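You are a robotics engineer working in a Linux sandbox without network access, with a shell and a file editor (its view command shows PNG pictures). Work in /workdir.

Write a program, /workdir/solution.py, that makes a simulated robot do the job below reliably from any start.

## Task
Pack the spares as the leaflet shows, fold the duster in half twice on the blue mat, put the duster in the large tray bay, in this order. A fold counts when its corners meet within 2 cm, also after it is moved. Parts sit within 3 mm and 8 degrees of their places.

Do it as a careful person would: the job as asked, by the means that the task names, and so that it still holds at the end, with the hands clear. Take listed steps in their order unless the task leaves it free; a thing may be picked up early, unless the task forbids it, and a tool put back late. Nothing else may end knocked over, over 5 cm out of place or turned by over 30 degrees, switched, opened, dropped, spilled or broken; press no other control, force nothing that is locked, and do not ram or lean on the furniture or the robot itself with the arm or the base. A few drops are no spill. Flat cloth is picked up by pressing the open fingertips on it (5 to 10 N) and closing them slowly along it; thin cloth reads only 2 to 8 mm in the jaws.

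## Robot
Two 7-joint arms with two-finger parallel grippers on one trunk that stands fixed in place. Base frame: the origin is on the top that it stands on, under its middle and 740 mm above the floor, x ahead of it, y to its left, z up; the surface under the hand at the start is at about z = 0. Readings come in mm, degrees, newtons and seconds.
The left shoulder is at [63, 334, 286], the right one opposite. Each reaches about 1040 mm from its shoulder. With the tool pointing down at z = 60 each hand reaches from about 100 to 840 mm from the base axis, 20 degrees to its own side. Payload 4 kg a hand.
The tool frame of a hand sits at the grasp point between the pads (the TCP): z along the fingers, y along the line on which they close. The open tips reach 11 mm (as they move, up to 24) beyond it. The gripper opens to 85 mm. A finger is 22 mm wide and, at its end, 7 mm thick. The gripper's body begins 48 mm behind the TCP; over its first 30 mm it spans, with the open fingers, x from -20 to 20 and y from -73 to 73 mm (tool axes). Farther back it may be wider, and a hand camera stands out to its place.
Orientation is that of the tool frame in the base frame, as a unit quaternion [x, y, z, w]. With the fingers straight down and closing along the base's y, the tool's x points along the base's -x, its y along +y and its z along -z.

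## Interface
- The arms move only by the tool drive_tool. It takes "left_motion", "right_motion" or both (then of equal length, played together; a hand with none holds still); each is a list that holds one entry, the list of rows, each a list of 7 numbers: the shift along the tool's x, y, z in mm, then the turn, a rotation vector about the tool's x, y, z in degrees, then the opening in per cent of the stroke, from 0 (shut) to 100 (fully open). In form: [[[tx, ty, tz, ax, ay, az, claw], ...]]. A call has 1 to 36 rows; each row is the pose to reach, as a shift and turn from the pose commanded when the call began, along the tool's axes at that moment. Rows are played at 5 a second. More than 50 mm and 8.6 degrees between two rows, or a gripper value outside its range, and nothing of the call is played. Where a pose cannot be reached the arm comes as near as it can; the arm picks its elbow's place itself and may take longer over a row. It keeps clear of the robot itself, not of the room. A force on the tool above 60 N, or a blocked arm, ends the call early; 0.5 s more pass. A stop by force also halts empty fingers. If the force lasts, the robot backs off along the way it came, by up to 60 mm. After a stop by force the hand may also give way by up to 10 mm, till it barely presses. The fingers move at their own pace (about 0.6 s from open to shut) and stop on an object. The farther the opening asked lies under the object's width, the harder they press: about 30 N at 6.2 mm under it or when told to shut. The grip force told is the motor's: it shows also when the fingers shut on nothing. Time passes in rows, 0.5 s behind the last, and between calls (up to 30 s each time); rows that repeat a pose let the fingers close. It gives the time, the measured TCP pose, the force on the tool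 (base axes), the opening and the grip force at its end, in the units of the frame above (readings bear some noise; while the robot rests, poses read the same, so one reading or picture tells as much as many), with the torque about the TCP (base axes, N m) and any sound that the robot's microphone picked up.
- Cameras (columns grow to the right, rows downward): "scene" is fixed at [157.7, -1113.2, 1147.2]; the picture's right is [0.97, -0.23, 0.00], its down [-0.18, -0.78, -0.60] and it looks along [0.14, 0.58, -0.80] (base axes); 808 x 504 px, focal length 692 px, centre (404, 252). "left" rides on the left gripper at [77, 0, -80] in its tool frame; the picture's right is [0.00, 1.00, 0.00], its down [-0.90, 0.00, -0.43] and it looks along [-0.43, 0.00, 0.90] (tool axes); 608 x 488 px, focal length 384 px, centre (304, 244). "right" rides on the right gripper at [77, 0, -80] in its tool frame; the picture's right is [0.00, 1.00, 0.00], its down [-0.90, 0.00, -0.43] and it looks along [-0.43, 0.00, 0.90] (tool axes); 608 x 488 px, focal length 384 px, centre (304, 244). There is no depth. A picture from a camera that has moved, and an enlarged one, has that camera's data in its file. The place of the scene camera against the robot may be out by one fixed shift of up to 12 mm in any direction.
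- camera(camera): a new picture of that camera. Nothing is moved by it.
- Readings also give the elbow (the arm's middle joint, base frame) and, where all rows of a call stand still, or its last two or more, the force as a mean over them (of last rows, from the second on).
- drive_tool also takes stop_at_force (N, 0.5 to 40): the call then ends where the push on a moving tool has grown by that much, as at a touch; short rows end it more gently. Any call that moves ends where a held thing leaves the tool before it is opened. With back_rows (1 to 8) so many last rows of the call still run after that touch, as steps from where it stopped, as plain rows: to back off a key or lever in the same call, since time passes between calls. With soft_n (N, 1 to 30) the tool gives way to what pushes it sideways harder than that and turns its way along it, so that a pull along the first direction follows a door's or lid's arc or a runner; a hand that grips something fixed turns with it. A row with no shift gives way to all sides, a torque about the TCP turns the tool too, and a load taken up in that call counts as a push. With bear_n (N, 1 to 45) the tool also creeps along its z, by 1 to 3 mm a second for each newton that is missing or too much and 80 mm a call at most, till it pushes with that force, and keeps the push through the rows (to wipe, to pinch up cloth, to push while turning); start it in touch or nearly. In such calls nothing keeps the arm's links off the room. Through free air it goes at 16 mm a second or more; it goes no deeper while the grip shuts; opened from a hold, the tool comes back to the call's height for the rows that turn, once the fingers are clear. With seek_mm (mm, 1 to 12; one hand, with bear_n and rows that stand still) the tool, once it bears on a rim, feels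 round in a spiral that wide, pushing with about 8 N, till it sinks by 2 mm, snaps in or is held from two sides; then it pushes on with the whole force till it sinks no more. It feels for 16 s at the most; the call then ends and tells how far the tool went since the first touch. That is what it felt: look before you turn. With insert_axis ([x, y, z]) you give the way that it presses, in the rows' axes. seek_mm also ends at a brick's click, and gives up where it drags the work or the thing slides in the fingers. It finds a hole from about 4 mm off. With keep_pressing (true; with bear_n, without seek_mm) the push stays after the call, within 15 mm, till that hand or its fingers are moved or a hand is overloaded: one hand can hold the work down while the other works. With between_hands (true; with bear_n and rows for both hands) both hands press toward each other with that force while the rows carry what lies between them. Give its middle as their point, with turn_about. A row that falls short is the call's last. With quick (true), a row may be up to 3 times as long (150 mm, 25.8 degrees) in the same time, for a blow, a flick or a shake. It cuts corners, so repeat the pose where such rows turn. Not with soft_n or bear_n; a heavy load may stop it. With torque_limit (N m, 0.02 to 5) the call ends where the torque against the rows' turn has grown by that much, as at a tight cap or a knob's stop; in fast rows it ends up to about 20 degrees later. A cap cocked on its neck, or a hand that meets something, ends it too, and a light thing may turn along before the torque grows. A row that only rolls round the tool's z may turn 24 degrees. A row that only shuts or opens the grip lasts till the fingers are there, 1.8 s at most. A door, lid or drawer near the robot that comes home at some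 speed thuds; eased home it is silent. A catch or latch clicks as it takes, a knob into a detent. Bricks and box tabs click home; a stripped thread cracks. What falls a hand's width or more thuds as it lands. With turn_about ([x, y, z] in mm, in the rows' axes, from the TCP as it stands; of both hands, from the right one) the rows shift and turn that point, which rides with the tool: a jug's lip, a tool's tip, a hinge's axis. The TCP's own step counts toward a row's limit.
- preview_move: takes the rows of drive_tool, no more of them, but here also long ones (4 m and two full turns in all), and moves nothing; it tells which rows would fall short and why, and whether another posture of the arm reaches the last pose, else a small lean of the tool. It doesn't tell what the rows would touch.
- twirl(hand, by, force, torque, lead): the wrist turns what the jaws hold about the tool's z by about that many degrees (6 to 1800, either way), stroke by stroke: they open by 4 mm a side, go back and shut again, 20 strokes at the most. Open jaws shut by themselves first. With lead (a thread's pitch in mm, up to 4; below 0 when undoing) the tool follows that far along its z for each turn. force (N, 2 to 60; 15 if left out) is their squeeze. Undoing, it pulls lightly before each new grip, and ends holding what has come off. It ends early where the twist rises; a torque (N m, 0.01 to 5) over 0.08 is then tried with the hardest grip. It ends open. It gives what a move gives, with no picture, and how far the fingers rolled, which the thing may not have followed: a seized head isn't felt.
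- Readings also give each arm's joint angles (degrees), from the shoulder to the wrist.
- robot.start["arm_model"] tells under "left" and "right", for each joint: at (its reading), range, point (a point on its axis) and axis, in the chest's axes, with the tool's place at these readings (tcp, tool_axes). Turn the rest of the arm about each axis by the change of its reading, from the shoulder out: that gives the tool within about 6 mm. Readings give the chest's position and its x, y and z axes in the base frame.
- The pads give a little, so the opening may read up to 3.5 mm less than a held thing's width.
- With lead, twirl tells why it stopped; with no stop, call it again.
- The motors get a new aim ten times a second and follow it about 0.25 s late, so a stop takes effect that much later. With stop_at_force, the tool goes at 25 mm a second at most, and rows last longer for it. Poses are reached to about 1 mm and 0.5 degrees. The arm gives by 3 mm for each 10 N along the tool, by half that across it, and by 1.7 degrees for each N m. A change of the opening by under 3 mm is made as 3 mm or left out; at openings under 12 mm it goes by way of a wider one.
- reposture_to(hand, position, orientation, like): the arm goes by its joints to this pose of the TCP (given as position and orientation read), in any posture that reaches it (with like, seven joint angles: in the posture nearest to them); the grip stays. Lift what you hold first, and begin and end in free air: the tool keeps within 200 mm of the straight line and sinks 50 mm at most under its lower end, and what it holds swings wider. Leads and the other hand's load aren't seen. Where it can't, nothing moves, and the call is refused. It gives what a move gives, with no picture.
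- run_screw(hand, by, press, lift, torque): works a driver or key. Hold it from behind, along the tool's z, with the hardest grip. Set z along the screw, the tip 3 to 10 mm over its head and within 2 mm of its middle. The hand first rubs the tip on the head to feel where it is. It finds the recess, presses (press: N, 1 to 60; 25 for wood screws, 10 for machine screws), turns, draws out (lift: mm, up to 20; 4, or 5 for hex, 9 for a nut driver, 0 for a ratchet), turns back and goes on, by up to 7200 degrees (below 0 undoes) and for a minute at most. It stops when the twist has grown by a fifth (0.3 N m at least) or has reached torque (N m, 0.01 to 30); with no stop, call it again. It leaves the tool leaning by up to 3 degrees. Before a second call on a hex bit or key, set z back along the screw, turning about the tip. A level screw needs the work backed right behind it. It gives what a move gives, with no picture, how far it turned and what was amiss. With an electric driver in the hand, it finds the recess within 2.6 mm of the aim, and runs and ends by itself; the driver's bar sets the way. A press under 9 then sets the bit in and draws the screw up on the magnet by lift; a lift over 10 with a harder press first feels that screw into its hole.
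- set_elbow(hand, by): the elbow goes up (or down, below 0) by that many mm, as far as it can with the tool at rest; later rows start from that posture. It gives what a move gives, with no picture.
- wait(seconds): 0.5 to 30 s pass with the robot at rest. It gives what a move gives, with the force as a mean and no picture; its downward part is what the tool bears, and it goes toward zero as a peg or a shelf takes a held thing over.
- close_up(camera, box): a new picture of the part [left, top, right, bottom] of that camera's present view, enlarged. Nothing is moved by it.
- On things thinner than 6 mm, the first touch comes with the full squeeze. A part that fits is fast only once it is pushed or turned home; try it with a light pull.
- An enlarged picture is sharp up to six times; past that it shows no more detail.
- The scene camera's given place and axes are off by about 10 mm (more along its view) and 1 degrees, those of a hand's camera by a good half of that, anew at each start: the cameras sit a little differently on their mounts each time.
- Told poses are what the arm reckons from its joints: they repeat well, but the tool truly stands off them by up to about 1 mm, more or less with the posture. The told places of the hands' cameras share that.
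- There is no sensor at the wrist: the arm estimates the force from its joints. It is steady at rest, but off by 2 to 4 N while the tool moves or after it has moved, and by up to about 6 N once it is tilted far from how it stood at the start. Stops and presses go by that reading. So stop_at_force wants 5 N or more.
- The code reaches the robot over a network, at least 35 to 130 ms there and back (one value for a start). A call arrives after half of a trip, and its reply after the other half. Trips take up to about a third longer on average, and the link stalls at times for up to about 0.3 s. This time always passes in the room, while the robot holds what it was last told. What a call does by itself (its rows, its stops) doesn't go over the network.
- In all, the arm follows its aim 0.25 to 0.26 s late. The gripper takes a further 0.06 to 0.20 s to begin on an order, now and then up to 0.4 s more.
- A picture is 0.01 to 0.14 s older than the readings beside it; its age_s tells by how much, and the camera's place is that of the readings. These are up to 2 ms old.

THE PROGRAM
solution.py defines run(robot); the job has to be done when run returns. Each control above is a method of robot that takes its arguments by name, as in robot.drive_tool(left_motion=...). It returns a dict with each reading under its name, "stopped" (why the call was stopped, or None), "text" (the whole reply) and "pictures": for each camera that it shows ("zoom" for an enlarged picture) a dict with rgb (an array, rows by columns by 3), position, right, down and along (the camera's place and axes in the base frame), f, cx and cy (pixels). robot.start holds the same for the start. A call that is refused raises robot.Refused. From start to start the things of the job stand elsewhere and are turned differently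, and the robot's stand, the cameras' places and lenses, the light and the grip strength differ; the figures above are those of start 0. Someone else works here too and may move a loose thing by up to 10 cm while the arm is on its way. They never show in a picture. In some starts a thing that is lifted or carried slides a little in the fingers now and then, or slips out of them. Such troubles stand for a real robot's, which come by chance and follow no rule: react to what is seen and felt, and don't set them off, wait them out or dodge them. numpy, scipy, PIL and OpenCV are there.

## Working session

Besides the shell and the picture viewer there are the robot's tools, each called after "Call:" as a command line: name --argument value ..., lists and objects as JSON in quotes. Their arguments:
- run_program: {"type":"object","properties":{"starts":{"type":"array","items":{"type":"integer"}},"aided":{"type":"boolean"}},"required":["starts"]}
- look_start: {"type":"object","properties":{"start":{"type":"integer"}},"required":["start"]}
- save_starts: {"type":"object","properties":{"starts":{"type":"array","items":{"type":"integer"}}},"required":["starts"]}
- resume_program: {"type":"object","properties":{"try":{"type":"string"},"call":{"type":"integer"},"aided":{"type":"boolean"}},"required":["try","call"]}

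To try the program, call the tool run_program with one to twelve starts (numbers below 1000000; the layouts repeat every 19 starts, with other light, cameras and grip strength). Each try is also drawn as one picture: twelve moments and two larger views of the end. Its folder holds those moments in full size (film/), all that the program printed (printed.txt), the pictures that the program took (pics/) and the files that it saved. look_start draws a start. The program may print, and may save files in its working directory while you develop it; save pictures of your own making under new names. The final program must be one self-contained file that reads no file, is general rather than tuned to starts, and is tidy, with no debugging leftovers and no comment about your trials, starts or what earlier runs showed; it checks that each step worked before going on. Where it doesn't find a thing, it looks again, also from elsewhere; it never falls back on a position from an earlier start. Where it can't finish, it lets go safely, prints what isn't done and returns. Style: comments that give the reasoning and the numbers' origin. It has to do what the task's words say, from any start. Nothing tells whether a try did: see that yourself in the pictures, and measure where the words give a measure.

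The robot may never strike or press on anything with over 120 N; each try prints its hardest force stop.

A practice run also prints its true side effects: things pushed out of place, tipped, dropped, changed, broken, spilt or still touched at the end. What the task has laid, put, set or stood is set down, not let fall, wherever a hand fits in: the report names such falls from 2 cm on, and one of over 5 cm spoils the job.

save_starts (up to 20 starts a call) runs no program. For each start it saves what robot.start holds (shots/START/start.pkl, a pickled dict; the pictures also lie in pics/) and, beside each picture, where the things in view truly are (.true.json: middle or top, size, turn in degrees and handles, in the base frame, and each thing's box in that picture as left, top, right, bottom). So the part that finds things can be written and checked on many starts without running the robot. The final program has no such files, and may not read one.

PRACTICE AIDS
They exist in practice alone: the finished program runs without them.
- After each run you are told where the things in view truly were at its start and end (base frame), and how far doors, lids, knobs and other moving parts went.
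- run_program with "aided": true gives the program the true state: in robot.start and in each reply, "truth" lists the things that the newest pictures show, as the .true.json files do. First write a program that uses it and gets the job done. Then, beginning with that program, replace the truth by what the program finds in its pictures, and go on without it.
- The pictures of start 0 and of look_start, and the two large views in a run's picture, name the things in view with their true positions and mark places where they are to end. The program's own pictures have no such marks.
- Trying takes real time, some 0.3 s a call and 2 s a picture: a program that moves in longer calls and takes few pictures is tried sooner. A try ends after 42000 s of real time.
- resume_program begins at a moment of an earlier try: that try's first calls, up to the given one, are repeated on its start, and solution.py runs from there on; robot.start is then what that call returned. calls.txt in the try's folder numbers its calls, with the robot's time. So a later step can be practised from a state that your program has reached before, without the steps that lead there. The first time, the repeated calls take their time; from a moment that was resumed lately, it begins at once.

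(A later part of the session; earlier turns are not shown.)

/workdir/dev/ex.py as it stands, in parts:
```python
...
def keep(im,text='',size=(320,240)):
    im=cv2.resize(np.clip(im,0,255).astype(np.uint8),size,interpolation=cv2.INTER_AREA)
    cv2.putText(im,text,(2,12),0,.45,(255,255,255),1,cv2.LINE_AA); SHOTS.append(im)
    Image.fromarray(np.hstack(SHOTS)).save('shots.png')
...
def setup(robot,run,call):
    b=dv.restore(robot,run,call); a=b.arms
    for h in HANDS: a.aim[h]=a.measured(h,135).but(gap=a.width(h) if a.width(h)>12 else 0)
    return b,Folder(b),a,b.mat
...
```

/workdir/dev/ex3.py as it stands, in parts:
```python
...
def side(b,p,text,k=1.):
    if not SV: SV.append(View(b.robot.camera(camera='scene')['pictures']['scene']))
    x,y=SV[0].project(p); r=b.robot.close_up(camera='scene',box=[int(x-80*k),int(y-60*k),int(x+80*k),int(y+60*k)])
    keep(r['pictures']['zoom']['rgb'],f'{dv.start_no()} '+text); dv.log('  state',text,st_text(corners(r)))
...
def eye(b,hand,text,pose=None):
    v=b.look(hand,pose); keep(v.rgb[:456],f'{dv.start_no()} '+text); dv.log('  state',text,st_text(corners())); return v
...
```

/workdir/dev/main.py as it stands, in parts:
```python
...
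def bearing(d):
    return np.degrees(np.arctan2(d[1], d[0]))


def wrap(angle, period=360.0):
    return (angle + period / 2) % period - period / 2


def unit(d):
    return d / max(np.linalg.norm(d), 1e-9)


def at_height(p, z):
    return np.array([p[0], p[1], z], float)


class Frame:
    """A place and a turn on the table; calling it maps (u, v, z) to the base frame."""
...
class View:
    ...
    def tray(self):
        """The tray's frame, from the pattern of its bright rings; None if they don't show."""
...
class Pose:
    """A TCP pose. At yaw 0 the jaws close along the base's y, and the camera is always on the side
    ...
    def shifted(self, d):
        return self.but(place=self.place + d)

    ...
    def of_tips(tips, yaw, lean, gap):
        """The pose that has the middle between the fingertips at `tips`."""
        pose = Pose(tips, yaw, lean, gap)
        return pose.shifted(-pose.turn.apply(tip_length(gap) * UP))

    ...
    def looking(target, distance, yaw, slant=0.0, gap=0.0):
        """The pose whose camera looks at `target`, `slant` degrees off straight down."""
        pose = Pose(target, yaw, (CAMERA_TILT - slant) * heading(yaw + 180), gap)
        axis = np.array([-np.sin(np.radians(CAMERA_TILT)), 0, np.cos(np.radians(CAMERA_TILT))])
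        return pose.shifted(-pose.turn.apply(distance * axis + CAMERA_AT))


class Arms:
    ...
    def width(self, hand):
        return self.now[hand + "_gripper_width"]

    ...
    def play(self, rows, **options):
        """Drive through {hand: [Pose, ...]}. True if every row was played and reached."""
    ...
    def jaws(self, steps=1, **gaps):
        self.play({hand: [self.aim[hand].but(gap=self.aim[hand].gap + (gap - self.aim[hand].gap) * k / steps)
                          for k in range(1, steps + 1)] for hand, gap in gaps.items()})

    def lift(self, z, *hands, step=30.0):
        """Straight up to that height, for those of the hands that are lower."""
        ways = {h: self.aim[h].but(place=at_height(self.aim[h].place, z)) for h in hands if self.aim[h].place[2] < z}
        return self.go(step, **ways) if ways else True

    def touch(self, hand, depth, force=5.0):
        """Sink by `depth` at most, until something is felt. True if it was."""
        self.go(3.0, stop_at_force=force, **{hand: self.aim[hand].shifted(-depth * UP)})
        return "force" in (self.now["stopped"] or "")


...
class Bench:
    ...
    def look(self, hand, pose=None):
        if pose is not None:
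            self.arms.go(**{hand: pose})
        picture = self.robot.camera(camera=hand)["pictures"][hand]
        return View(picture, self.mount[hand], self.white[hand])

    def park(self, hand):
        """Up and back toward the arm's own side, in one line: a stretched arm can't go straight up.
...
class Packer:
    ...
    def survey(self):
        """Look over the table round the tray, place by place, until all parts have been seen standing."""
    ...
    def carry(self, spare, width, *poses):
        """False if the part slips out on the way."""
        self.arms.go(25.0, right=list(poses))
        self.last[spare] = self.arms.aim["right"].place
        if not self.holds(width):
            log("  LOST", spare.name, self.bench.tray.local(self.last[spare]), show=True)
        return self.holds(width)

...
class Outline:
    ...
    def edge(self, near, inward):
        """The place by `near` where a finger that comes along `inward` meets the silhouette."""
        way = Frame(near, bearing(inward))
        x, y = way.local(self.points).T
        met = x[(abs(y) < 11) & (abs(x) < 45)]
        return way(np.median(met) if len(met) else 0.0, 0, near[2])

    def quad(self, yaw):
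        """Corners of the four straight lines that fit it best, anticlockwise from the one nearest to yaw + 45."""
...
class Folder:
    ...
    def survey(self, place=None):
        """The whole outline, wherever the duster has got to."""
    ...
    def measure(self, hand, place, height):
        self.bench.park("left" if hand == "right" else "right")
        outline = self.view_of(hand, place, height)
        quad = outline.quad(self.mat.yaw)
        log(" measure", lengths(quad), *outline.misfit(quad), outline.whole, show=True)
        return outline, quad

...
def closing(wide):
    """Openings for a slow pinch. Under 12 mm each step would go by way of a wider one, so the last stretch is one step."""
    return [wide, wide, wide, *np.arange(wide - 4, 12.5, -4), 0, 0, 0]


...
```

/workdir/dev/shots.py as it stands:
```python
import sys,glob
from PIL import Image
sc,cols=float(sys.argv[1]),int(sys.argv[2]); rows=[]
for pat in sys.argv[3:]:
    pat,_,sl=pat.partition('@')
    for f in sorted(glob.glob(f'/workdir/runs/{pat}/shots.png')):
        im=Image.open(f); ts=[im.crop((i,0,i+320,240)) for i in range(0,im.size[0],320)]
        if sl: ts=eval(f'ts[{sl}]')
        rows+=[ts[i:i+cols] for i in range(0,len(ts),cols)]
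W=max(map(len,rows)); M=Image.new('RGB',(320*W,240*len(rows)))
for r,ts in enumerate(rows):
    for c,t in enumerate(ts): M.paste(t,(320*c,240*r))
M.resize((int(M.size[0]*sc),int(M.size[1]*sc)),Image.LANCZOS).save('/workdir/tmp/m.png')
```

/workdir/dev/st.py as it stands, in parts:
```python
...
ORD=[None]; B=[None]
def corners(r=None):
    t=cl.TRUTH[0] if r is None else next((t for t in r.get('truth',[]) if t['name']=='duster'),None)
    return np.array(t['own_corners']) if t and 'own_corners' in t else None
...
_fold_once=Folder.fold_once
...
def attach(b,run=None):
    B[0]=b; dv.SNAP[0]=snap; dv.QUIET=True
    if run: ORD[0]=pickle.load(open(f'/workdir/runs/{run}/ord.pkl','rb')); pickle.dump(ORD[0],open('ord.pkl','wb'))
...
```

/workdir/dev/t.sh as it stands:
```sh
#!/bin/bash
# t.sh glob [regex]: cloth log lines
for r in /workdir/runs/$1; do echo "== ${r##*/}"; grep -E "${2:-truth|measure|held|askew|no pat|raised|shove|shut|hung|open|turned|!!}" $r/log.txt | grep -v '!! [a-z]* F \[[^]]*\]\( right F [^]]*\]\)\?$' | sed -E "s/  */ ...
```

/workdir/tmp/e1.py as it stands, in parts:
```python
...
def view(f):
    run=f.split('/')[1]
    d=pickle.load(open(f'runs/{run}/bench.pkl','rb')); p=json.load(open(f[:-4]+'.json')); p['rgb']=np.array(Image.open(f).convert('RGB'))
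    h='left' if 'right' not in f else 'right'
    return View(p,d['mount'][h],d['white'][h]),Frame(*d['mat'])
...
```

View /workdir/start0/pics/000_scene.png

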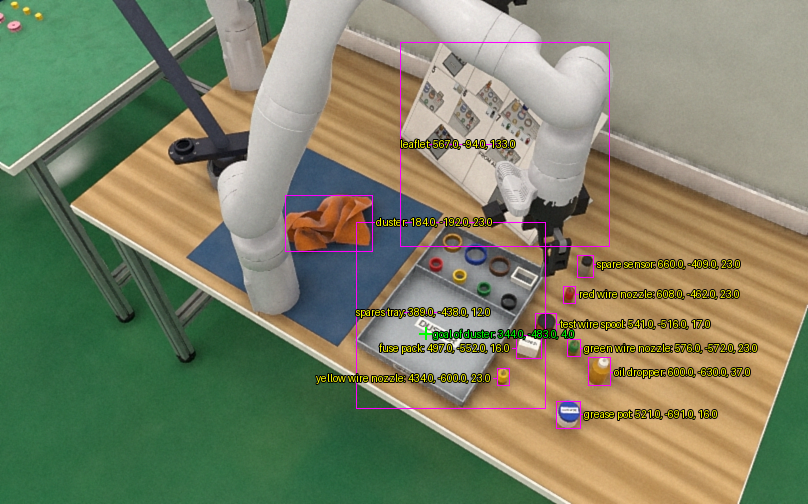

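```bash
cd /workdir
for s in 0 2 6 7 13; do echo $s $(grep -E "smoothed|measure" runs/143_start$s/log.txt | tail -4 | cut -c1-75 | tr '\n' ';'); done
cat > dev/ex5.py <<'E'
"""dev: drag carry by the fold-2 edge"""
from ex3 import *
def begin4(robot,run,call):
    b,F,a,mat=setup(robot,run,call); attach(b,run); return b,F,a,mat
def nose(b,F,o,q,depth,share=.5,force=8,level=14,out=12):
    a=F.arms; step=4*LAYER
    inward=unit(q[1]+q[2]-q[0]-q[3]); hem=o.edge(share*q[0]+(1-share)*q[3],inward); yaw=135+wrap(bearing(inward)-90-135)
    rows=[Pose.of_tips(at_height(hem,MAT_TOP+step/2)+(depth-max(g,8)/2)*inward,yaw,np.degrees(step/(max(g,level)+7))*inward,g) for g in closing(depth+out)]
    b.park('left'); a.go(right=rows[0].shifted(60*UP)); a.go(15.,right=rows[0].shifted(14*UP)); a.touch('right',23)
    sunk=(a.aim['right'].place-rows[0].place)[2]*UP
    a.play({'right':[p.shifted(sunk) for p in rows]},bear_n=force)
    dv.log('  clamped',sunk[2],a.width('right')); side(b,hem+50*inward,'shut')
    return hem+(depth-4)*inward,-inward
def drag(b,F,at,way,lean=25,top=46):
    a=F.arms; tray=b.tray
    def T(p,z,d,l=lean): return Pose.of_tips(at_height(p,z),135+wrap(bearing(d)+90-135),-l*d,0.)
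    gate=tray(-150,-45); d=unit(at_height(gate-at-25*way,0)); u=tray.u
    a.go(10.,right=[T(at+3*way,14,way,15),T(at+25*way,24,unit(way+d))]); side(b,at-40*way,'raised')
    a.go(15.,right=[T(at+25*way+50*d,24,d),T(gate-30*d,30,d),T(gate,top,unit(d+u))]); side(b,gate-60*d,'gate')
    a.go(12.,right=[T(tray(-100,-60),top,u),T(tray(-40,-64),top-8,u)]); side(b,tray(-100,-60),'on rim')
    a.go(12.,right=[T(tray(20,-64),24,u),T(tray(78,-64),14,u,20)]); side(b,tray(0,-64),'in')
    a.jaws(3,right=24); a.go(10.,right=a.aim['right'].shifted(8*u+10*UP)); a.lift(120,'right')
    eye(b,'right','end',Pose.looking(tray(0,-64),260,tray.yaw+180,10))
E
cat > solution.py <<'E'
import sys; sys.path.insert(0,'/workdir/dev')
from ex5 import *
def run(robot):
    b,F,a,mat=begin4(robot,'143_start5',190)
    o,q=F.measure('left',mat(-30,85),330)
    drag(b,F,*nose(b,F,o,q,26))
E
```

```text
0 [193] measure [274.2 140.2 275.1 136.5] [4.4 4. 1.4 0.5] 3.42 True;[220] smoothed -87,155,20 -105,156,19 -98,162,7 -105,157,6 |23;[227] measure [144. 139. 136.6 140.3] [2.4 3.8 1.7 3.5] 3.06 True;[253] measure [137.2 140.2 143.8 135.1] [2.3 3.5 4.9 6.9] 4.9 True;
2 [190] measure [275.7 135.2 272.2 137.4] [2.6 1.8 1.6 2.5] 4.78 True;[223] smoothed -79,160,18 -102,166,10 -100,166,8 -107,158,8 |30;[230] measure [153.4 139.8 133.9 140.1] [7.7 4.8 1.3 2.1] 4.51 True;[259] measure [139.2 139.5 150.8 136.1] [1.5 4.1 6. 3.7] 4.46 True;
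6 [163] measure [277.3 138.6 266.8 136.7] [5.3 7.5 1.5 0.5] 5.71 True;[193] smoothed -100,160,23 -104,161,12 -99,161,4 -101,157,4 |19;[200] measure [134.6 141.9 142. 140.1] [0.2 4.9 5.8 1.8] 4.98 True;[226] measure [141.8 139.3 137.8 139.8] [6.1 1.9 1.6 3.4] 5.22 True;
7 [178] measure [282.8 135.7 273.6 133. ] [6.3 3.1 1.1 0.1] 5.43 True;[205] smoothed -109,161,19 -112,160,18 -112,158,5 -99,156,4 |19;[212] measure [140.7 145.7 138.6 139.8] [ 2.3 2.1 11.1 1.4] 7.48 True;[239] measure [141.8 139.3 139.6 136.4] [3. 1.5 4.4 4.8] 3.04 True;
13 [236] measure [278.1 137.9 274.6 137.9] [2.5 6.7 0.7 0.2] 4.39 True;[269] smoothed -104,155,9 -116,154,16 -100,163,9 -111,157,4 |20;[276] measure [142.4 137.2 138.3 142.4] [2.1 7.5 4.9 0.9] 6.87 True;[302] measure [139.1 139.4 142.5 141.5] [ 5.1 2.5 2.7 11.6] 8.8 True;
```

Call:
resume_program --try "143_start5" --call 190 --aided true

```text
start 5: the program ran to its end; ended at 469 s after 22 calls; force stops 0; side effects: none; picture: runs/152_start5/film.png
truly, at the start (base frame, mm): spares tray middle [389.0, -438.0, 12.0], turned -45.0 degrees; red wire nozzle middle [598.0, -586.0, 23.0], turned -48.0 degrees; yellow wire nozzle middle [369.0, -655.0, 23.0], turned -57.0 degrees; green wire nozzle middle [518.0, -644.0, 23.0], turned -29.0 degrees; spare sensor middle [606.0, -453.0, 23.0], turned -54.0 degrees; oil dropper middle [685.0, -488.0, 37.0], turned -16.0 degrees; grease pot middle [466.0, -682.0, 16.0], turned -34.0 degrees; test wire spool middle [532.0, -559.0, 17.0], turned -41.0 degrees; fuse pack middle [566.0, -499.0, 16.0], turned -11.0 degrees; duster middle [184.0, -192.0, 23.0], its own corners [[86.0, -217.0, 16.0], [173.0, -241.0, 5.0], [193.0, -240.0, 18.0], [220.0, -118.0, 4.0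]], 24% lying open; blue mat top [159.0, -201.0, 3.0], turned -45.0 degrees; large tray bay top [344.0, -483.0, 4.0], turned -45.0 degrees; leaflet middle [588.0, -138.0, 133.0], turned -33.0 degrees
truly, at the end (base frame, mm): spares tray middle [389.0, -439.0, 12.0], turned -45.0 degrees; red wire nozzle middle [598.0, -586.0, 23.0], turned -48.0 degrees; yellow wire nozzle middle [369.0, -655.0, 23.0], turned -57.0 degrees; green wire nozzle middle [518.0, -644.0, 23.0], turned -29.0 degrees; spare sensor middle [606.0, -453.0, 23.0], turned -54.0 degrees; oil dropper middle [685.0, -488.0, 37.0], turned -16.0 degrees; grease pot middle [466.0, -682.0, 16.0], turned -34.0 degrees; test wire spool middle [532.0, -559.0, 17.0], turned -41.0 degrees; fuse pack middle [566.0, -499.0, 16.0], turned -11.0 degrees; duster middle [356.0, -504.0, 9.0], its own corners [[346.0, -413.0, 10.0], [358.0, -428.0, 17.0], [342.0, -407.0, 10.0], [350.0, -411.0, 9.0]], 26% lying open; blue mat top [159.0, -201.0, 3.0], turned -45.0 degrees; large tray bay top [345.0, -483.0, 4.0], turned -45.0 degrees; leaflet middle [591.0, -135.0, 133.0], turned -34.0 degrees
```

```bash
cd /workdir; bash dev/t.sh '152_*' 'truth|state|seeded|clamped|option|!!' 130; python3 dev/shots.py 1.2 3 '152_*'
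```

```text
== 152_start5
[192] truth -101,157,9 -83,159,17 -106,155,9 -98,160,8 |24 0.26
[197] clamped 0.66 7.2
[199] state shut -83,156,18 -104,155,10 -101,158,10 -106,155,9 |24
[201] state raised -54,159,17 -77,161,9 -75,165,8 -82,163,9 |30
[203] state gate 132,37,17 110,51,9 114,54,8 106,55,10 |33
[205] state on rim 194,-15,33 177,-11,9 179,-7,8 169,-10,10 |34
[207] state in 305,-22,19 282,-20,11 284,-16,9 274,-18,10 |33
[212] state end 301,-22,17 282,-20,10 284,-16,9 275,-19,10 |27
```

View /workdir/tmp/m.png

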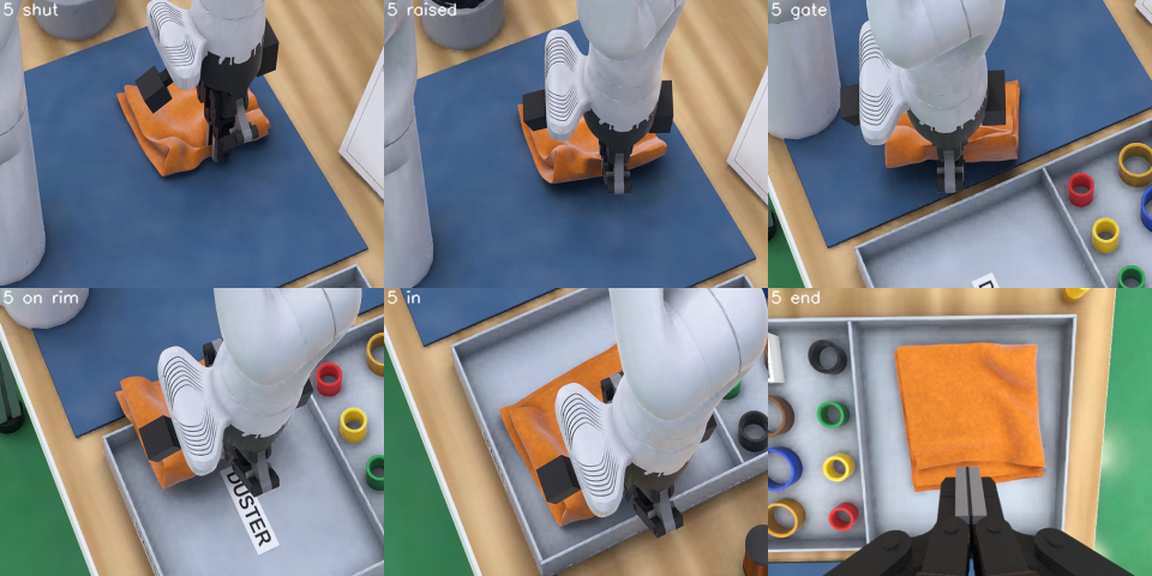

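```bash
cd /workdir
cat >> dev/ex5.py <<'E'
import st
def begin1(robot,run,call):
    b,F,a,mat=setup(robot,run,call); attach(b); return b,F,a,mat
def prelip(b,F,o,q,at=48,depth=48,end=22):
    a=F.arms; al=unit(q[0]-q[3]); inward=np.cross(UP,al); hem=o.edge(q[3]+at*al,inward); yaw=135+wrap(bearing(inward)+90-135)
    rows=[Pose.of_tips(at_height(hem,MAT_TOP+.5)+(depth-g/2)*inward,yaw,np.degrees(LAYER/50)*inward,g) for g in closing(depth+8) if g>=end]
    b.park('right'); a.go(left=rows[0].shifted(60*UP)); a.go(15.,left=rows[0].shifted(12*UP)); a.touch('left',21)
    sunk=(a.aim['left'].place-rows[0].place)[2]*UP
    a.play({'left':[p.shifted(sunk) for p in rows+rows[-1:]]},bear_n=8); side(b,hem+20*inward,'arched',.6)
    a.go(8.,left=[a.aim['left'].shifted(-2*inward+4*UP).but(gap=end+6),a.aim['left'].shifted(40*UP).but(gap=end+6)]); a.lift(110,'left'); side(b,hem+20*inward,'lip',.6)
def jgrip(b,F,o,q,share=.66,depth=30,out=14,lean=0):
    a=F.arms; step=2*LAYER
    start,end=(share*f+(1-share)*n for f,n in((q[0],q[3]),(q[1],q[2]))); along=unit(end-start); length=DUSTER
    hem=end-length*along; yaw=135+wrap(bearing(along)-90-135)
    rows=[Pose.of_tips(at_height(hem,MAT_TOP+step/2)+(depth-max(g,8)/2)*along,yaw,np.degrees(step/(max(g,14)+7))*along,g) for g in closing(depth+out)]
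    a.go(left=rows[0].shifted(60*UP)); a.go(15.,left=rows[0].shifted(14*UP)); a.touch('left',23)
    sunk=(a.aim['left'].place-rows[0].place)[2]*UP; eye(b,'left','down')
    a.play({'left':[p.shifted(sunk) for p in rows]},bear_n=8)
    dv.log('  clamped',sunk[2],a.width('left')); eye(b,'left','shut')
    return hem,end,along,yaw
def turn(b,F,hem,end,along,yaw,held=28,arc=62,lean=45,z=16,long=0):
    a=F.arms; hinge=at_height((hem+end)/2,0); r=DUSTER/2-held
    T=lambda t:Pose.of_tips(hinge-(r+long*t)*np.cos(np.pi*t)*along+(8+z*t+arc*np.sin(np.pi*t))*UP,yaw,-lean*t*t*along,0.)
    a.go(10.,left=[T(t) for t in(.12,.25,.37,.5)]); side(b,hinge+40*UP,'up'); eye(b,'left','up')
    a.go(10.,left=[T(t) for t in(.62,.75,.87,1)]); side(b,hinge+70*along,'over'); eye(b,'left','over')
    a.jaws(2,left=16); p=a.aim['left']
    a.go(5.,left=[p.shifted(32*along+2*UP),p.shifted(40*along+40*UP)]); a.go(left=Pose(p.place+100*UP,yaw,gap=0.)); side(b,hinge+70*along,'turned',.7)
E
cat > solution.py <<'E'
import sys; sys.path.insert(0,'/workdir/dev')
from ex5 import *
def run(robot):
    b,F,a,mat=begin1(robot,'143_start5',121)
    o=F.survey(); q=o.quad(mat.yaw)
    C=corners(); ORD[0]=[int(np.linalg.norm(C-q[k],axis=1).argmin()) for k in(3,0,1,2)]
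    prelip(b,F,o,q); st._fold_once(F,q)
    o,q=F.measure('left',mat(30,85),500); side(b,q[0]-20*mat.v,'half',.6)
    turn(b,F,*jgrip(b,F,o,q))
    o,q=F.measure('left',mat(-30,85),330); keep(o.view.rgb[:456],'top')
E
```

```text
(no output)
```

Call:
resume_program --try "143_start5" --call 121 --aided true

```text
start 5: the program ran to its end; ended at 372 s after 46 calls; force stops 0; side effects: none; picture: runs/153_start5/film.png
truly, at the start (base frame, mm): spares tray middle [389.0, -438.0, 12.0], turned -45.0 degrees; red wire nozzle middle [598.0, -586.0, 23.0], turned -48.0 degrees; yellow wire nozzle middle [369.0, -655.0, 23.0], turned -57.0 degrees; green wire nozzle middle [518.0, -644.0, 23.0], turned -29.0 degrees; spare sensor middle [606.0, -453.0, 23.0], turned -54.0 degrees; oil dropper middle [685.0, -488.0, 37.0], turned -16.0 degrees; grease pot middle [466.0, -682.0, 16.0], turned -34.0 degrees; test wire spool middle [532.0, -559.0, 17.0], turned -41.0 degrees; fuse pack middle [566.0, -499.0, 16.0], turned -11.0 degrees; duster middle [184.0, -192.0, 23.0], its own corners [[86.0, -217.0, 16.0], [173.0, -241.0, 5.0], [193.0, -240.0, 18.0], [220.0, -118.0, 4.0]], 24% lying open; blue mat top [159.0, -201.0, 3.0], turned -45.0 degrees; large tray bay top [344.0, -483.0, 4.0], turned -45.0 degrees; leaflet middle [588.0, -138.0, 133.0], turned -33.0 degrees
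truly, at the end (base frame, mm): spares tray middle [389.0, -438.0, 12.0], turned -45.0 degrees; red wire nozzle middle [598.0, -586.0, 23.0], turned -48.0 degrees; yellow wire nozzle middle [369.0, -655.0, 23.0], turned -57.0 degrees; green wire nozzle middle [518.0, -644.0, 23.0], turned -29.0 degrees; spare sensor middle [606.0, -453.0, 23.0], turned -54.0 degrees; oil dropper middle [685.0, -488.0, 37.0], turned -16.0 degrees; grease pot middle [466.0, -682.0, 16.0], turned -34.0 degrees; test wire spool middle [532.0, -559.0, 17.0], turned -41.0 degrees; fuse pack middle [566.0, -499.0, 16.0], turned -11.0 degrees; duster middle [193.0, -98.0, 8.0], its own corners [[185.0, 2.0, 4.0], [200.0, -7.0, 21.0], [193.0, -14.0, 8.0], [200.0, -15.0, 8.0]], 27% lying open; blue mat top [159.0, -201.0, 3.0], turned -45.0 degrees; large tray bay top [344.0, -483.0, 4.0], turned -45.0 degrees; leaflet middle [591.0, -135.0, 133.0], turned -34.0 degrees
```

```bash
cd /workdir; bash dev/t.sh '153_*' 'truth|state|seeded|clamped|option|!!' 130; python3 dev/shots.py 1.2 3 '153_*'
```

```text
== 153_start5
[123] truth 162,221,5 167,-56,4 -103,-64,4 -108,209,1 |389 0.97
[129] state arched 163,-47,4 165,218,6 -108,209,1 -103,-64,4 |389
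[132] state lip 168,-54,4 165,218,6 -108,209,1 -103,-64,4 |389
[148] truth 171,160,13 166,159,6 -108,154,10 -102,159,9 |279 0.51
[149] state half 166,159,6 171,160,13 -102,159,9 -108,154,10 |279
[153] state down 166,159,7 171,160,14 -102,159,9 -108,154,10 |279
[154] clamped 0.36 5.6
[155] state shut 162,146,4 131,153,37 -99,160,9 -107,154,11 |269
[157] state up 48,145,81 1,143,100 -100,159,9 -107,154,11 |171
[158] state up 48,145,80 1,143,100 -100,159,9 -107,154,11 |170
[160] state over -65,142,42 -116,142,34 -101,158,9 -109,154,10 |55
[161] state over -65,142,42 -116,142,34 -101,158,9 -109,154,10 |55
[163] !! left hand out of reach, approached as far as the arm can: row 6 (row 6: the arm would meet the robot's body; short by 3.0
[163] !! short ('l', [11.0, -11.0, -38])
[165] state turned -108,164,21 -125,160,4 -102,159,8 -108,154,8 |24
[167] truth -125,160,4 -108,164,21 -108,154,8 -102,159,8 |24 0.27
```

View /workdir/tmp/m.png

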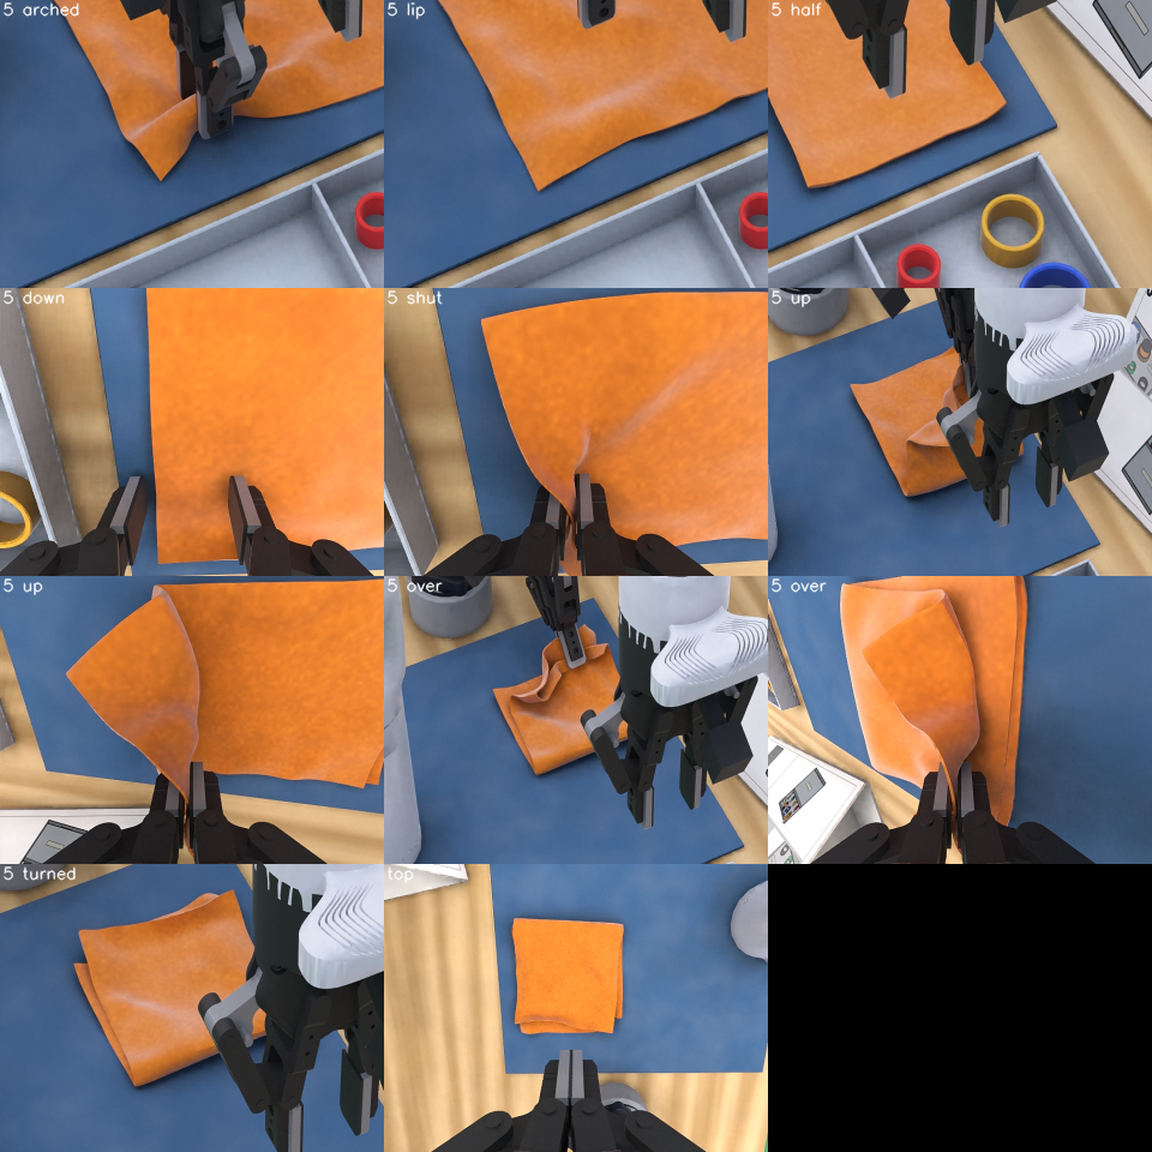

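```bash
cd /workdir
python3 - <<'E'
s=open('dev/ex5.py').read()
s=s.replace("""a.go(8.,left=[a.aim['left'].shifted(-2*inward+4*UP).but(gap=end+6),a.aim['left'].shifted(40*UP).but(gap=end+6)])""","""a.go(8.,left=[a.aim['left'].shifted(-2*inward+4*UP).but(gap=end+14),a.aim['left'].shifted(40*UP).but(gap=end+14)])""")
s=s.replace("(depth-g/2)*inward,yaw,np.degrees(LAYER/50)","(depth-max(g,8)/2)*inward,yaw,np.degrees(LAYER/50)")
s=s.replace("a.go(5.,left=[p.shifted(32*along+2*UP),p.shifted(40*along+40*UP)])","a.go(5.,left=[p.shifted(32*along+2*UP),p.shifted(25*along+45*UP).but(lean=p.lean*.6)])")
open('dev/ex5.py','w').write(s)
E
sed -i 's/prelip(b,F,o,q);/prelip(b,F,o,q,depth=40,end=0);/' solution.py
```

```text
(no output)
```

Call:
resume_program --try "143_start5" --call 121 --aided true

```text
start 5: the program ran to its end; ended at 382 s after 46 calls; force stops 0; side effects: none; picture: runs/154_start5/film.png
truly, at the start (base frame, mm): spares tray middle [389.0, -438.0, 12.0], turned -45.0 degrees; red wire nozzle middle [598.0, -586.0, 23.0], turned -48.0 degrees; yellow wire nozzle middle [369.0, -655.0, 23.0], turned -57.0 degrees; green wire nozzle middle [518.0, -644.0, 23.0], turned -29.0 degrees; spare sensor middle [606.0, -453.0, 23.0], turned -54.0 degrees; oil dropper middle [685.0, -488.0, 37.0], turned -16.0 degrees; grease pot middle [466.0, -682.0, 16.0], turned -34.0 degrees; test wire spool middle [532.0, -559.0, 17.0], turned -41.0 degrees; fuse pack middle [566.0, -499.0, 16.0], turned -11.0 degrees; duster middle [184.0, -192.0, 23.0], its own corners [[86.0, -217.0, 16.0], [173.0, -241.0, 5.0], [193.0, -240.0, 18.0], [220.0, -118.0, 4.0]], 24% lying open; blue mat top [159.0, -201.0, 3.0], turned -45.0 degrees; large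 tray bay top [344.0, -483.0, 4.0], turned -45.0 degrees; leaflet middle [588.0, -138.0, 133.0], turned -33.0 degrees
truly, at the end (base frame, mm): spares tray middle [389.0, -438.0, 12.0], turned -45.0 degrees; red wire nozzle middle [598.0, -586.0, 23.0], turned -48.0 degrees; yellow wire nozzle middle [369.0, -655.0, 23.0], turned -57.0 degrees; green wire nozzle middle [518.0, -644.0, 23.0], turned -29.0 degrees; spare sensor middle [606.0, -453.0, 23.0], turned -54.0 degrees; oil dropper middle [685.0, -488.0, 37.0], turned -16.0 degrees; grease pot middle [466.0, -682.0, 16.0], turned -34.0 degrees; test wire spool middle [532.0, -559.0, 17.0], turned -41.0 degrees; fuse pack middle [566.0, -499.0, 16.0], turned -11.0 degrees; duster middle [215.0, -121.0, 12.0], its own corners [[187.0, -15.0, 6.0], [328.0, -161.0, 5.0], [203.0, -22.0, 8.0], [213.0, -22.0, 7.0]], 31% lying open; blue mat top [159.0, -201.0, 3.0], turned -45.0 degrees; large tray bay top [344.0, -483.0, 4.0], turned -45.0 degrees; leaflet middle [591.0, -135.0, 133.0], turned -34.0 degrees
```

```bash
cd /workdir; bash dev/t.sh '154_*' 'truth|state|seeded|clamped|option|!!' 130; python3 dev/shots.py 1.0 3 '154_*'
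```

```text
== 154_start5
[123] truth 162,221,5 167,-56,4 -103,-64,4 -108,209,1 |389 0.97
[129] state arched 162,-43,4 167,214,8 -108,209,1 -103,-64,4 |388
[132] state lip 168,-54,4 166,215,7 -108,209,1 -103,-64,4 |388
[148] truth 181,141,10 133,141,5 -95,156,9 -91,160,9 |276 0.48
[149] state half 133,141,5 181,141,10 -91,160,9 -95,156,9 |276
[153] state down 133,141,5 181,141,10 -91,160,9 -95,156,9 |276
[154] clamped 0.66 5.6
[155] state shut 133,141,4 161,121,27 -87,162,8 -95,156,9 |260
[157] state up 133,141,7 24,122,101 -87,162,8 -95,156,9 |229
[158] state up 133,141,7 24,122,101 -87,162,8 -95,156,9 |229
[160] state over 92,143,6 -96,128,40 -89,162,9 -95,156,9 |192
[161] state over 92,145,6 -96,128,40 -89,162,8 -95,156,9 |192
[165] state turned 92,146,5 -111,149,6 -88,163,7 -95,156,8 |203
[167] truth -111,149,6 92,146,5 -95,156,8 -88,163,7 |203 0.31
```

View /workdir/tmp/m.png

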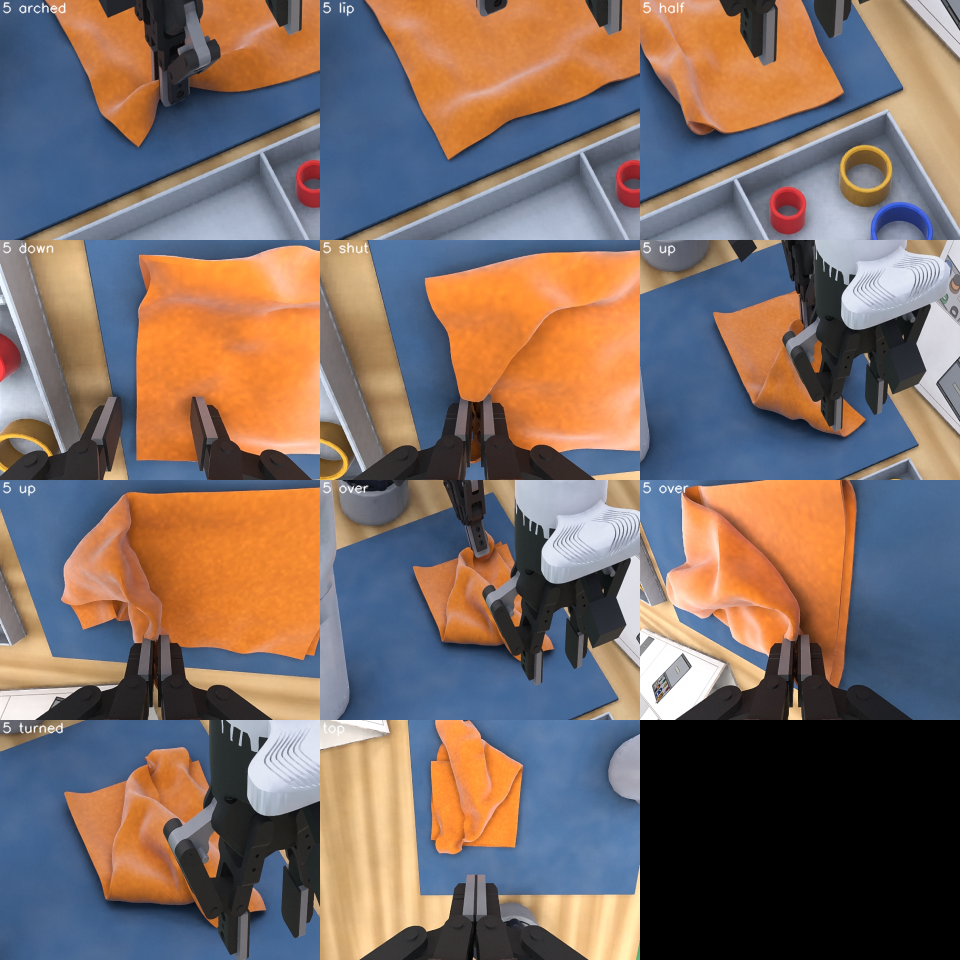

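```bash
cd /workdir
cat >> dev/ex5.py <<'E'
def knead(F,tip,inward,wide=42,narrow=16,inset=8,layers=4,force=7,hand='left'):
    a=F.arms; yaw=150+wrap(bearing(inward)-60,180)
    P=lambda g:Pose.of_tips(at_height(tip,MAT_TOP+layers*LAYER)+(inset+wide-g/2)*inward,yaw,0*UP,g)
    gaps=[wide,wide,*np.arange(wide-4,narrow,-4),narrow,narrow,*np.arange(narrow+4,wide,4),wide,wide]
    a.go(**{hand:P(wide).shifted(60*UP)}); a.go(8.,**{hand:[P(wide).shifted(z*UP) for z in(16,6,1,-2)]})
    k=gaps.index(narrow)+2
    a.play({hand:[P(g).shifted(-2*UP) for g in gaps[:k]]}); eye(F.bench,hand,'arched')
    a.play({hand:[P(g).shifted(-2*UP) for g in gaps[k:]]+[P(wide).shifted(z*UP) for z in(6,40)]}); a.lift(110,hand)
def peek(b,F,q,k,text):
    frame=Frame(q[k],bearing(q[0]-q[1])+90*k)
    v=b.look('left',Pose.looking(frame(-30,-20),150,F.yaw+45+45*k,35)); keep(v.rgb[60:330,124:484],text); dv.log('  state',text,st_text(corners()))
E
cat > solution.py <<'E'
import sys; sys.path.insert(0,'/workdir/dev')
from ex5 import *
def run(robot):
    b,F,a,mat=begin4(robot,'143_start5',190)
    o,q=F.measure('left',mat(-30,85),330)
    u=unit(q[0]-q[1]); v=unit(q[1]-q[2]); peek(b,F,q,1,'before')
    top=corners()[ORD[0][0]]
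    knead(F,top-11*v,u); peek(b,F,q,1,'kneaded')
    F.pat('left',F.yaw+90,[top-9*v+d*u for d in(40,27,14,5)],4); peek(b,F,q,1,'patted')
    top=corners()[ORD[0][0]]
    knead(F,top-11*v,u,wide=54,narrow=16); peek(b,F,q,1,'kneaded')
    F.pat('left',F.yaw+90,[top-9*v+d*u for d in(40,27,14,5)],4); peek(b,F,q,1,'patted')
E
```

```text
(no output)
```

Call:
resume_program --try "143_start5" --call 190 --aided true

```text
start 5: the program ran to its end; ended at 485 s after 32 calls; force stops 0; side effects: none; picture: runs/155_start5/film.png
truly, at the start (base frame, mm): spares tray middle [389.0, -438.0, 12.0], turned -45.0 degrees; red wire nozzle middle [598.0, -586.0, 23.0], turned -48.0 degrees; yellow wire nozzle middle [369.0, -655.0, 23.0], turned -57.0 degrees; green wire nozzle middle [518.0, -644.0, 23.0], turned -29.0 degrees; spare sensor middle [606.0, -453.0, 23.0], turned -54.0 degrees; oil dropper middle [685.0, -488.0, 37.0], turned -16.0 degrees; grease pot middle [466.0, -682.0, 16.0], turned -34.0 degrees; test wire spool middle [532.0, -559.0, 17.0], turned -41.0 degrees; fuse pack middle [566.0, -499.0, 16.0], turned -11.0 degrees; duster middle [184.0, -192.0, 23.0], its own corners [[86.0, -217.0, 16.0], [173.0, -241.0, 5.0], [193.0, -240.0, 18.0], [220.0, -118.0, 4.0]], 24% lying open; blue mat top [159.0, -201.0, 3.0], turned -45.0 degrees; large tray bay top [344.0, -483.0, 4.0], turned -45.0 degrees; leaflet middle [588.0, -138.0, 133.0], turned -33.0 degrees
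truly, at the end (base frame, mm): spares tray middle [389.0, -438.0, 12.0], turned -45.0 degrees; red wire nozzle middle [598.0, -586.0, 23.0], turned -48.0 degrees; yellow wire nozzle middle [369.0, -655.0, 23.0], turned -57.0 degrees; green wire nozzle middle [518.0, -644.0, 23.0], turned -29.0 degrees; spare sensor middle [606.0, -453.0, 23.0], turned -54.0 degrees; oil dropper middle [685.0, -488.0, 37.0], turned -16.0 degrees; grease pot middle [466.0, -682.0, 16.0], turned -34.0 degrees; test wire spool middle [532.0, -559.0, 17.0], turned -41.0 degrees; fuse pack middle [566.0, -499.0, 16.0], turned -11.0 degrees; duster middle [202.0, -110.0, 8.0], its own corners [[199.0, -16.0, 9.0], [215.0, -27.0, 16.0], [195.0, -15.0, 9.0], [203.0, -17.0, 8.0]], 26% lying open; blue mat top [159.0, -201.0, 3.0], turned -45.0 degrees; large tray bay top [344.0, -483.0, 4.0], turned -45.0 degrees; leaflet middle [591.0, -135.0, 133.0], turned -34.0 degrees
```

```bash
cd /workdir; bash dev/t.sh '155_*' 'truth|state|seeded|clamped|option|!!' 130; python3 dev/shots.py 1.0 4 '155_*'
```

```text
== 155_start5
[192] truth -101,157,9 -83,159,17 -106,155,9 -98,160,8 |24 0.26
[194] state before -83,159,17 -101,157,9 -98,160,8 -106,155,9 |24
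[198] state arched -59,159,7 -85,161,13 -95,161,8 -105,154,10 |46
[202] state kneaded -85,159,17 -101,158,10 -100,159,9 -106,155,9 |23
[208] state patted -84,160,18 -101,158,10 -100,159,9 -106,155,9 |24
[212] state arched -48,160,6 -69,161,21 -75,161,6 -104,154,13 |57
[216] state kneaded -81,160,11 -102,157,9 -99,159,8 -106,155,9 |25
[222] state patted -83,161,16 -102,157,9 -99,159,8 -106,155,9 |24
```

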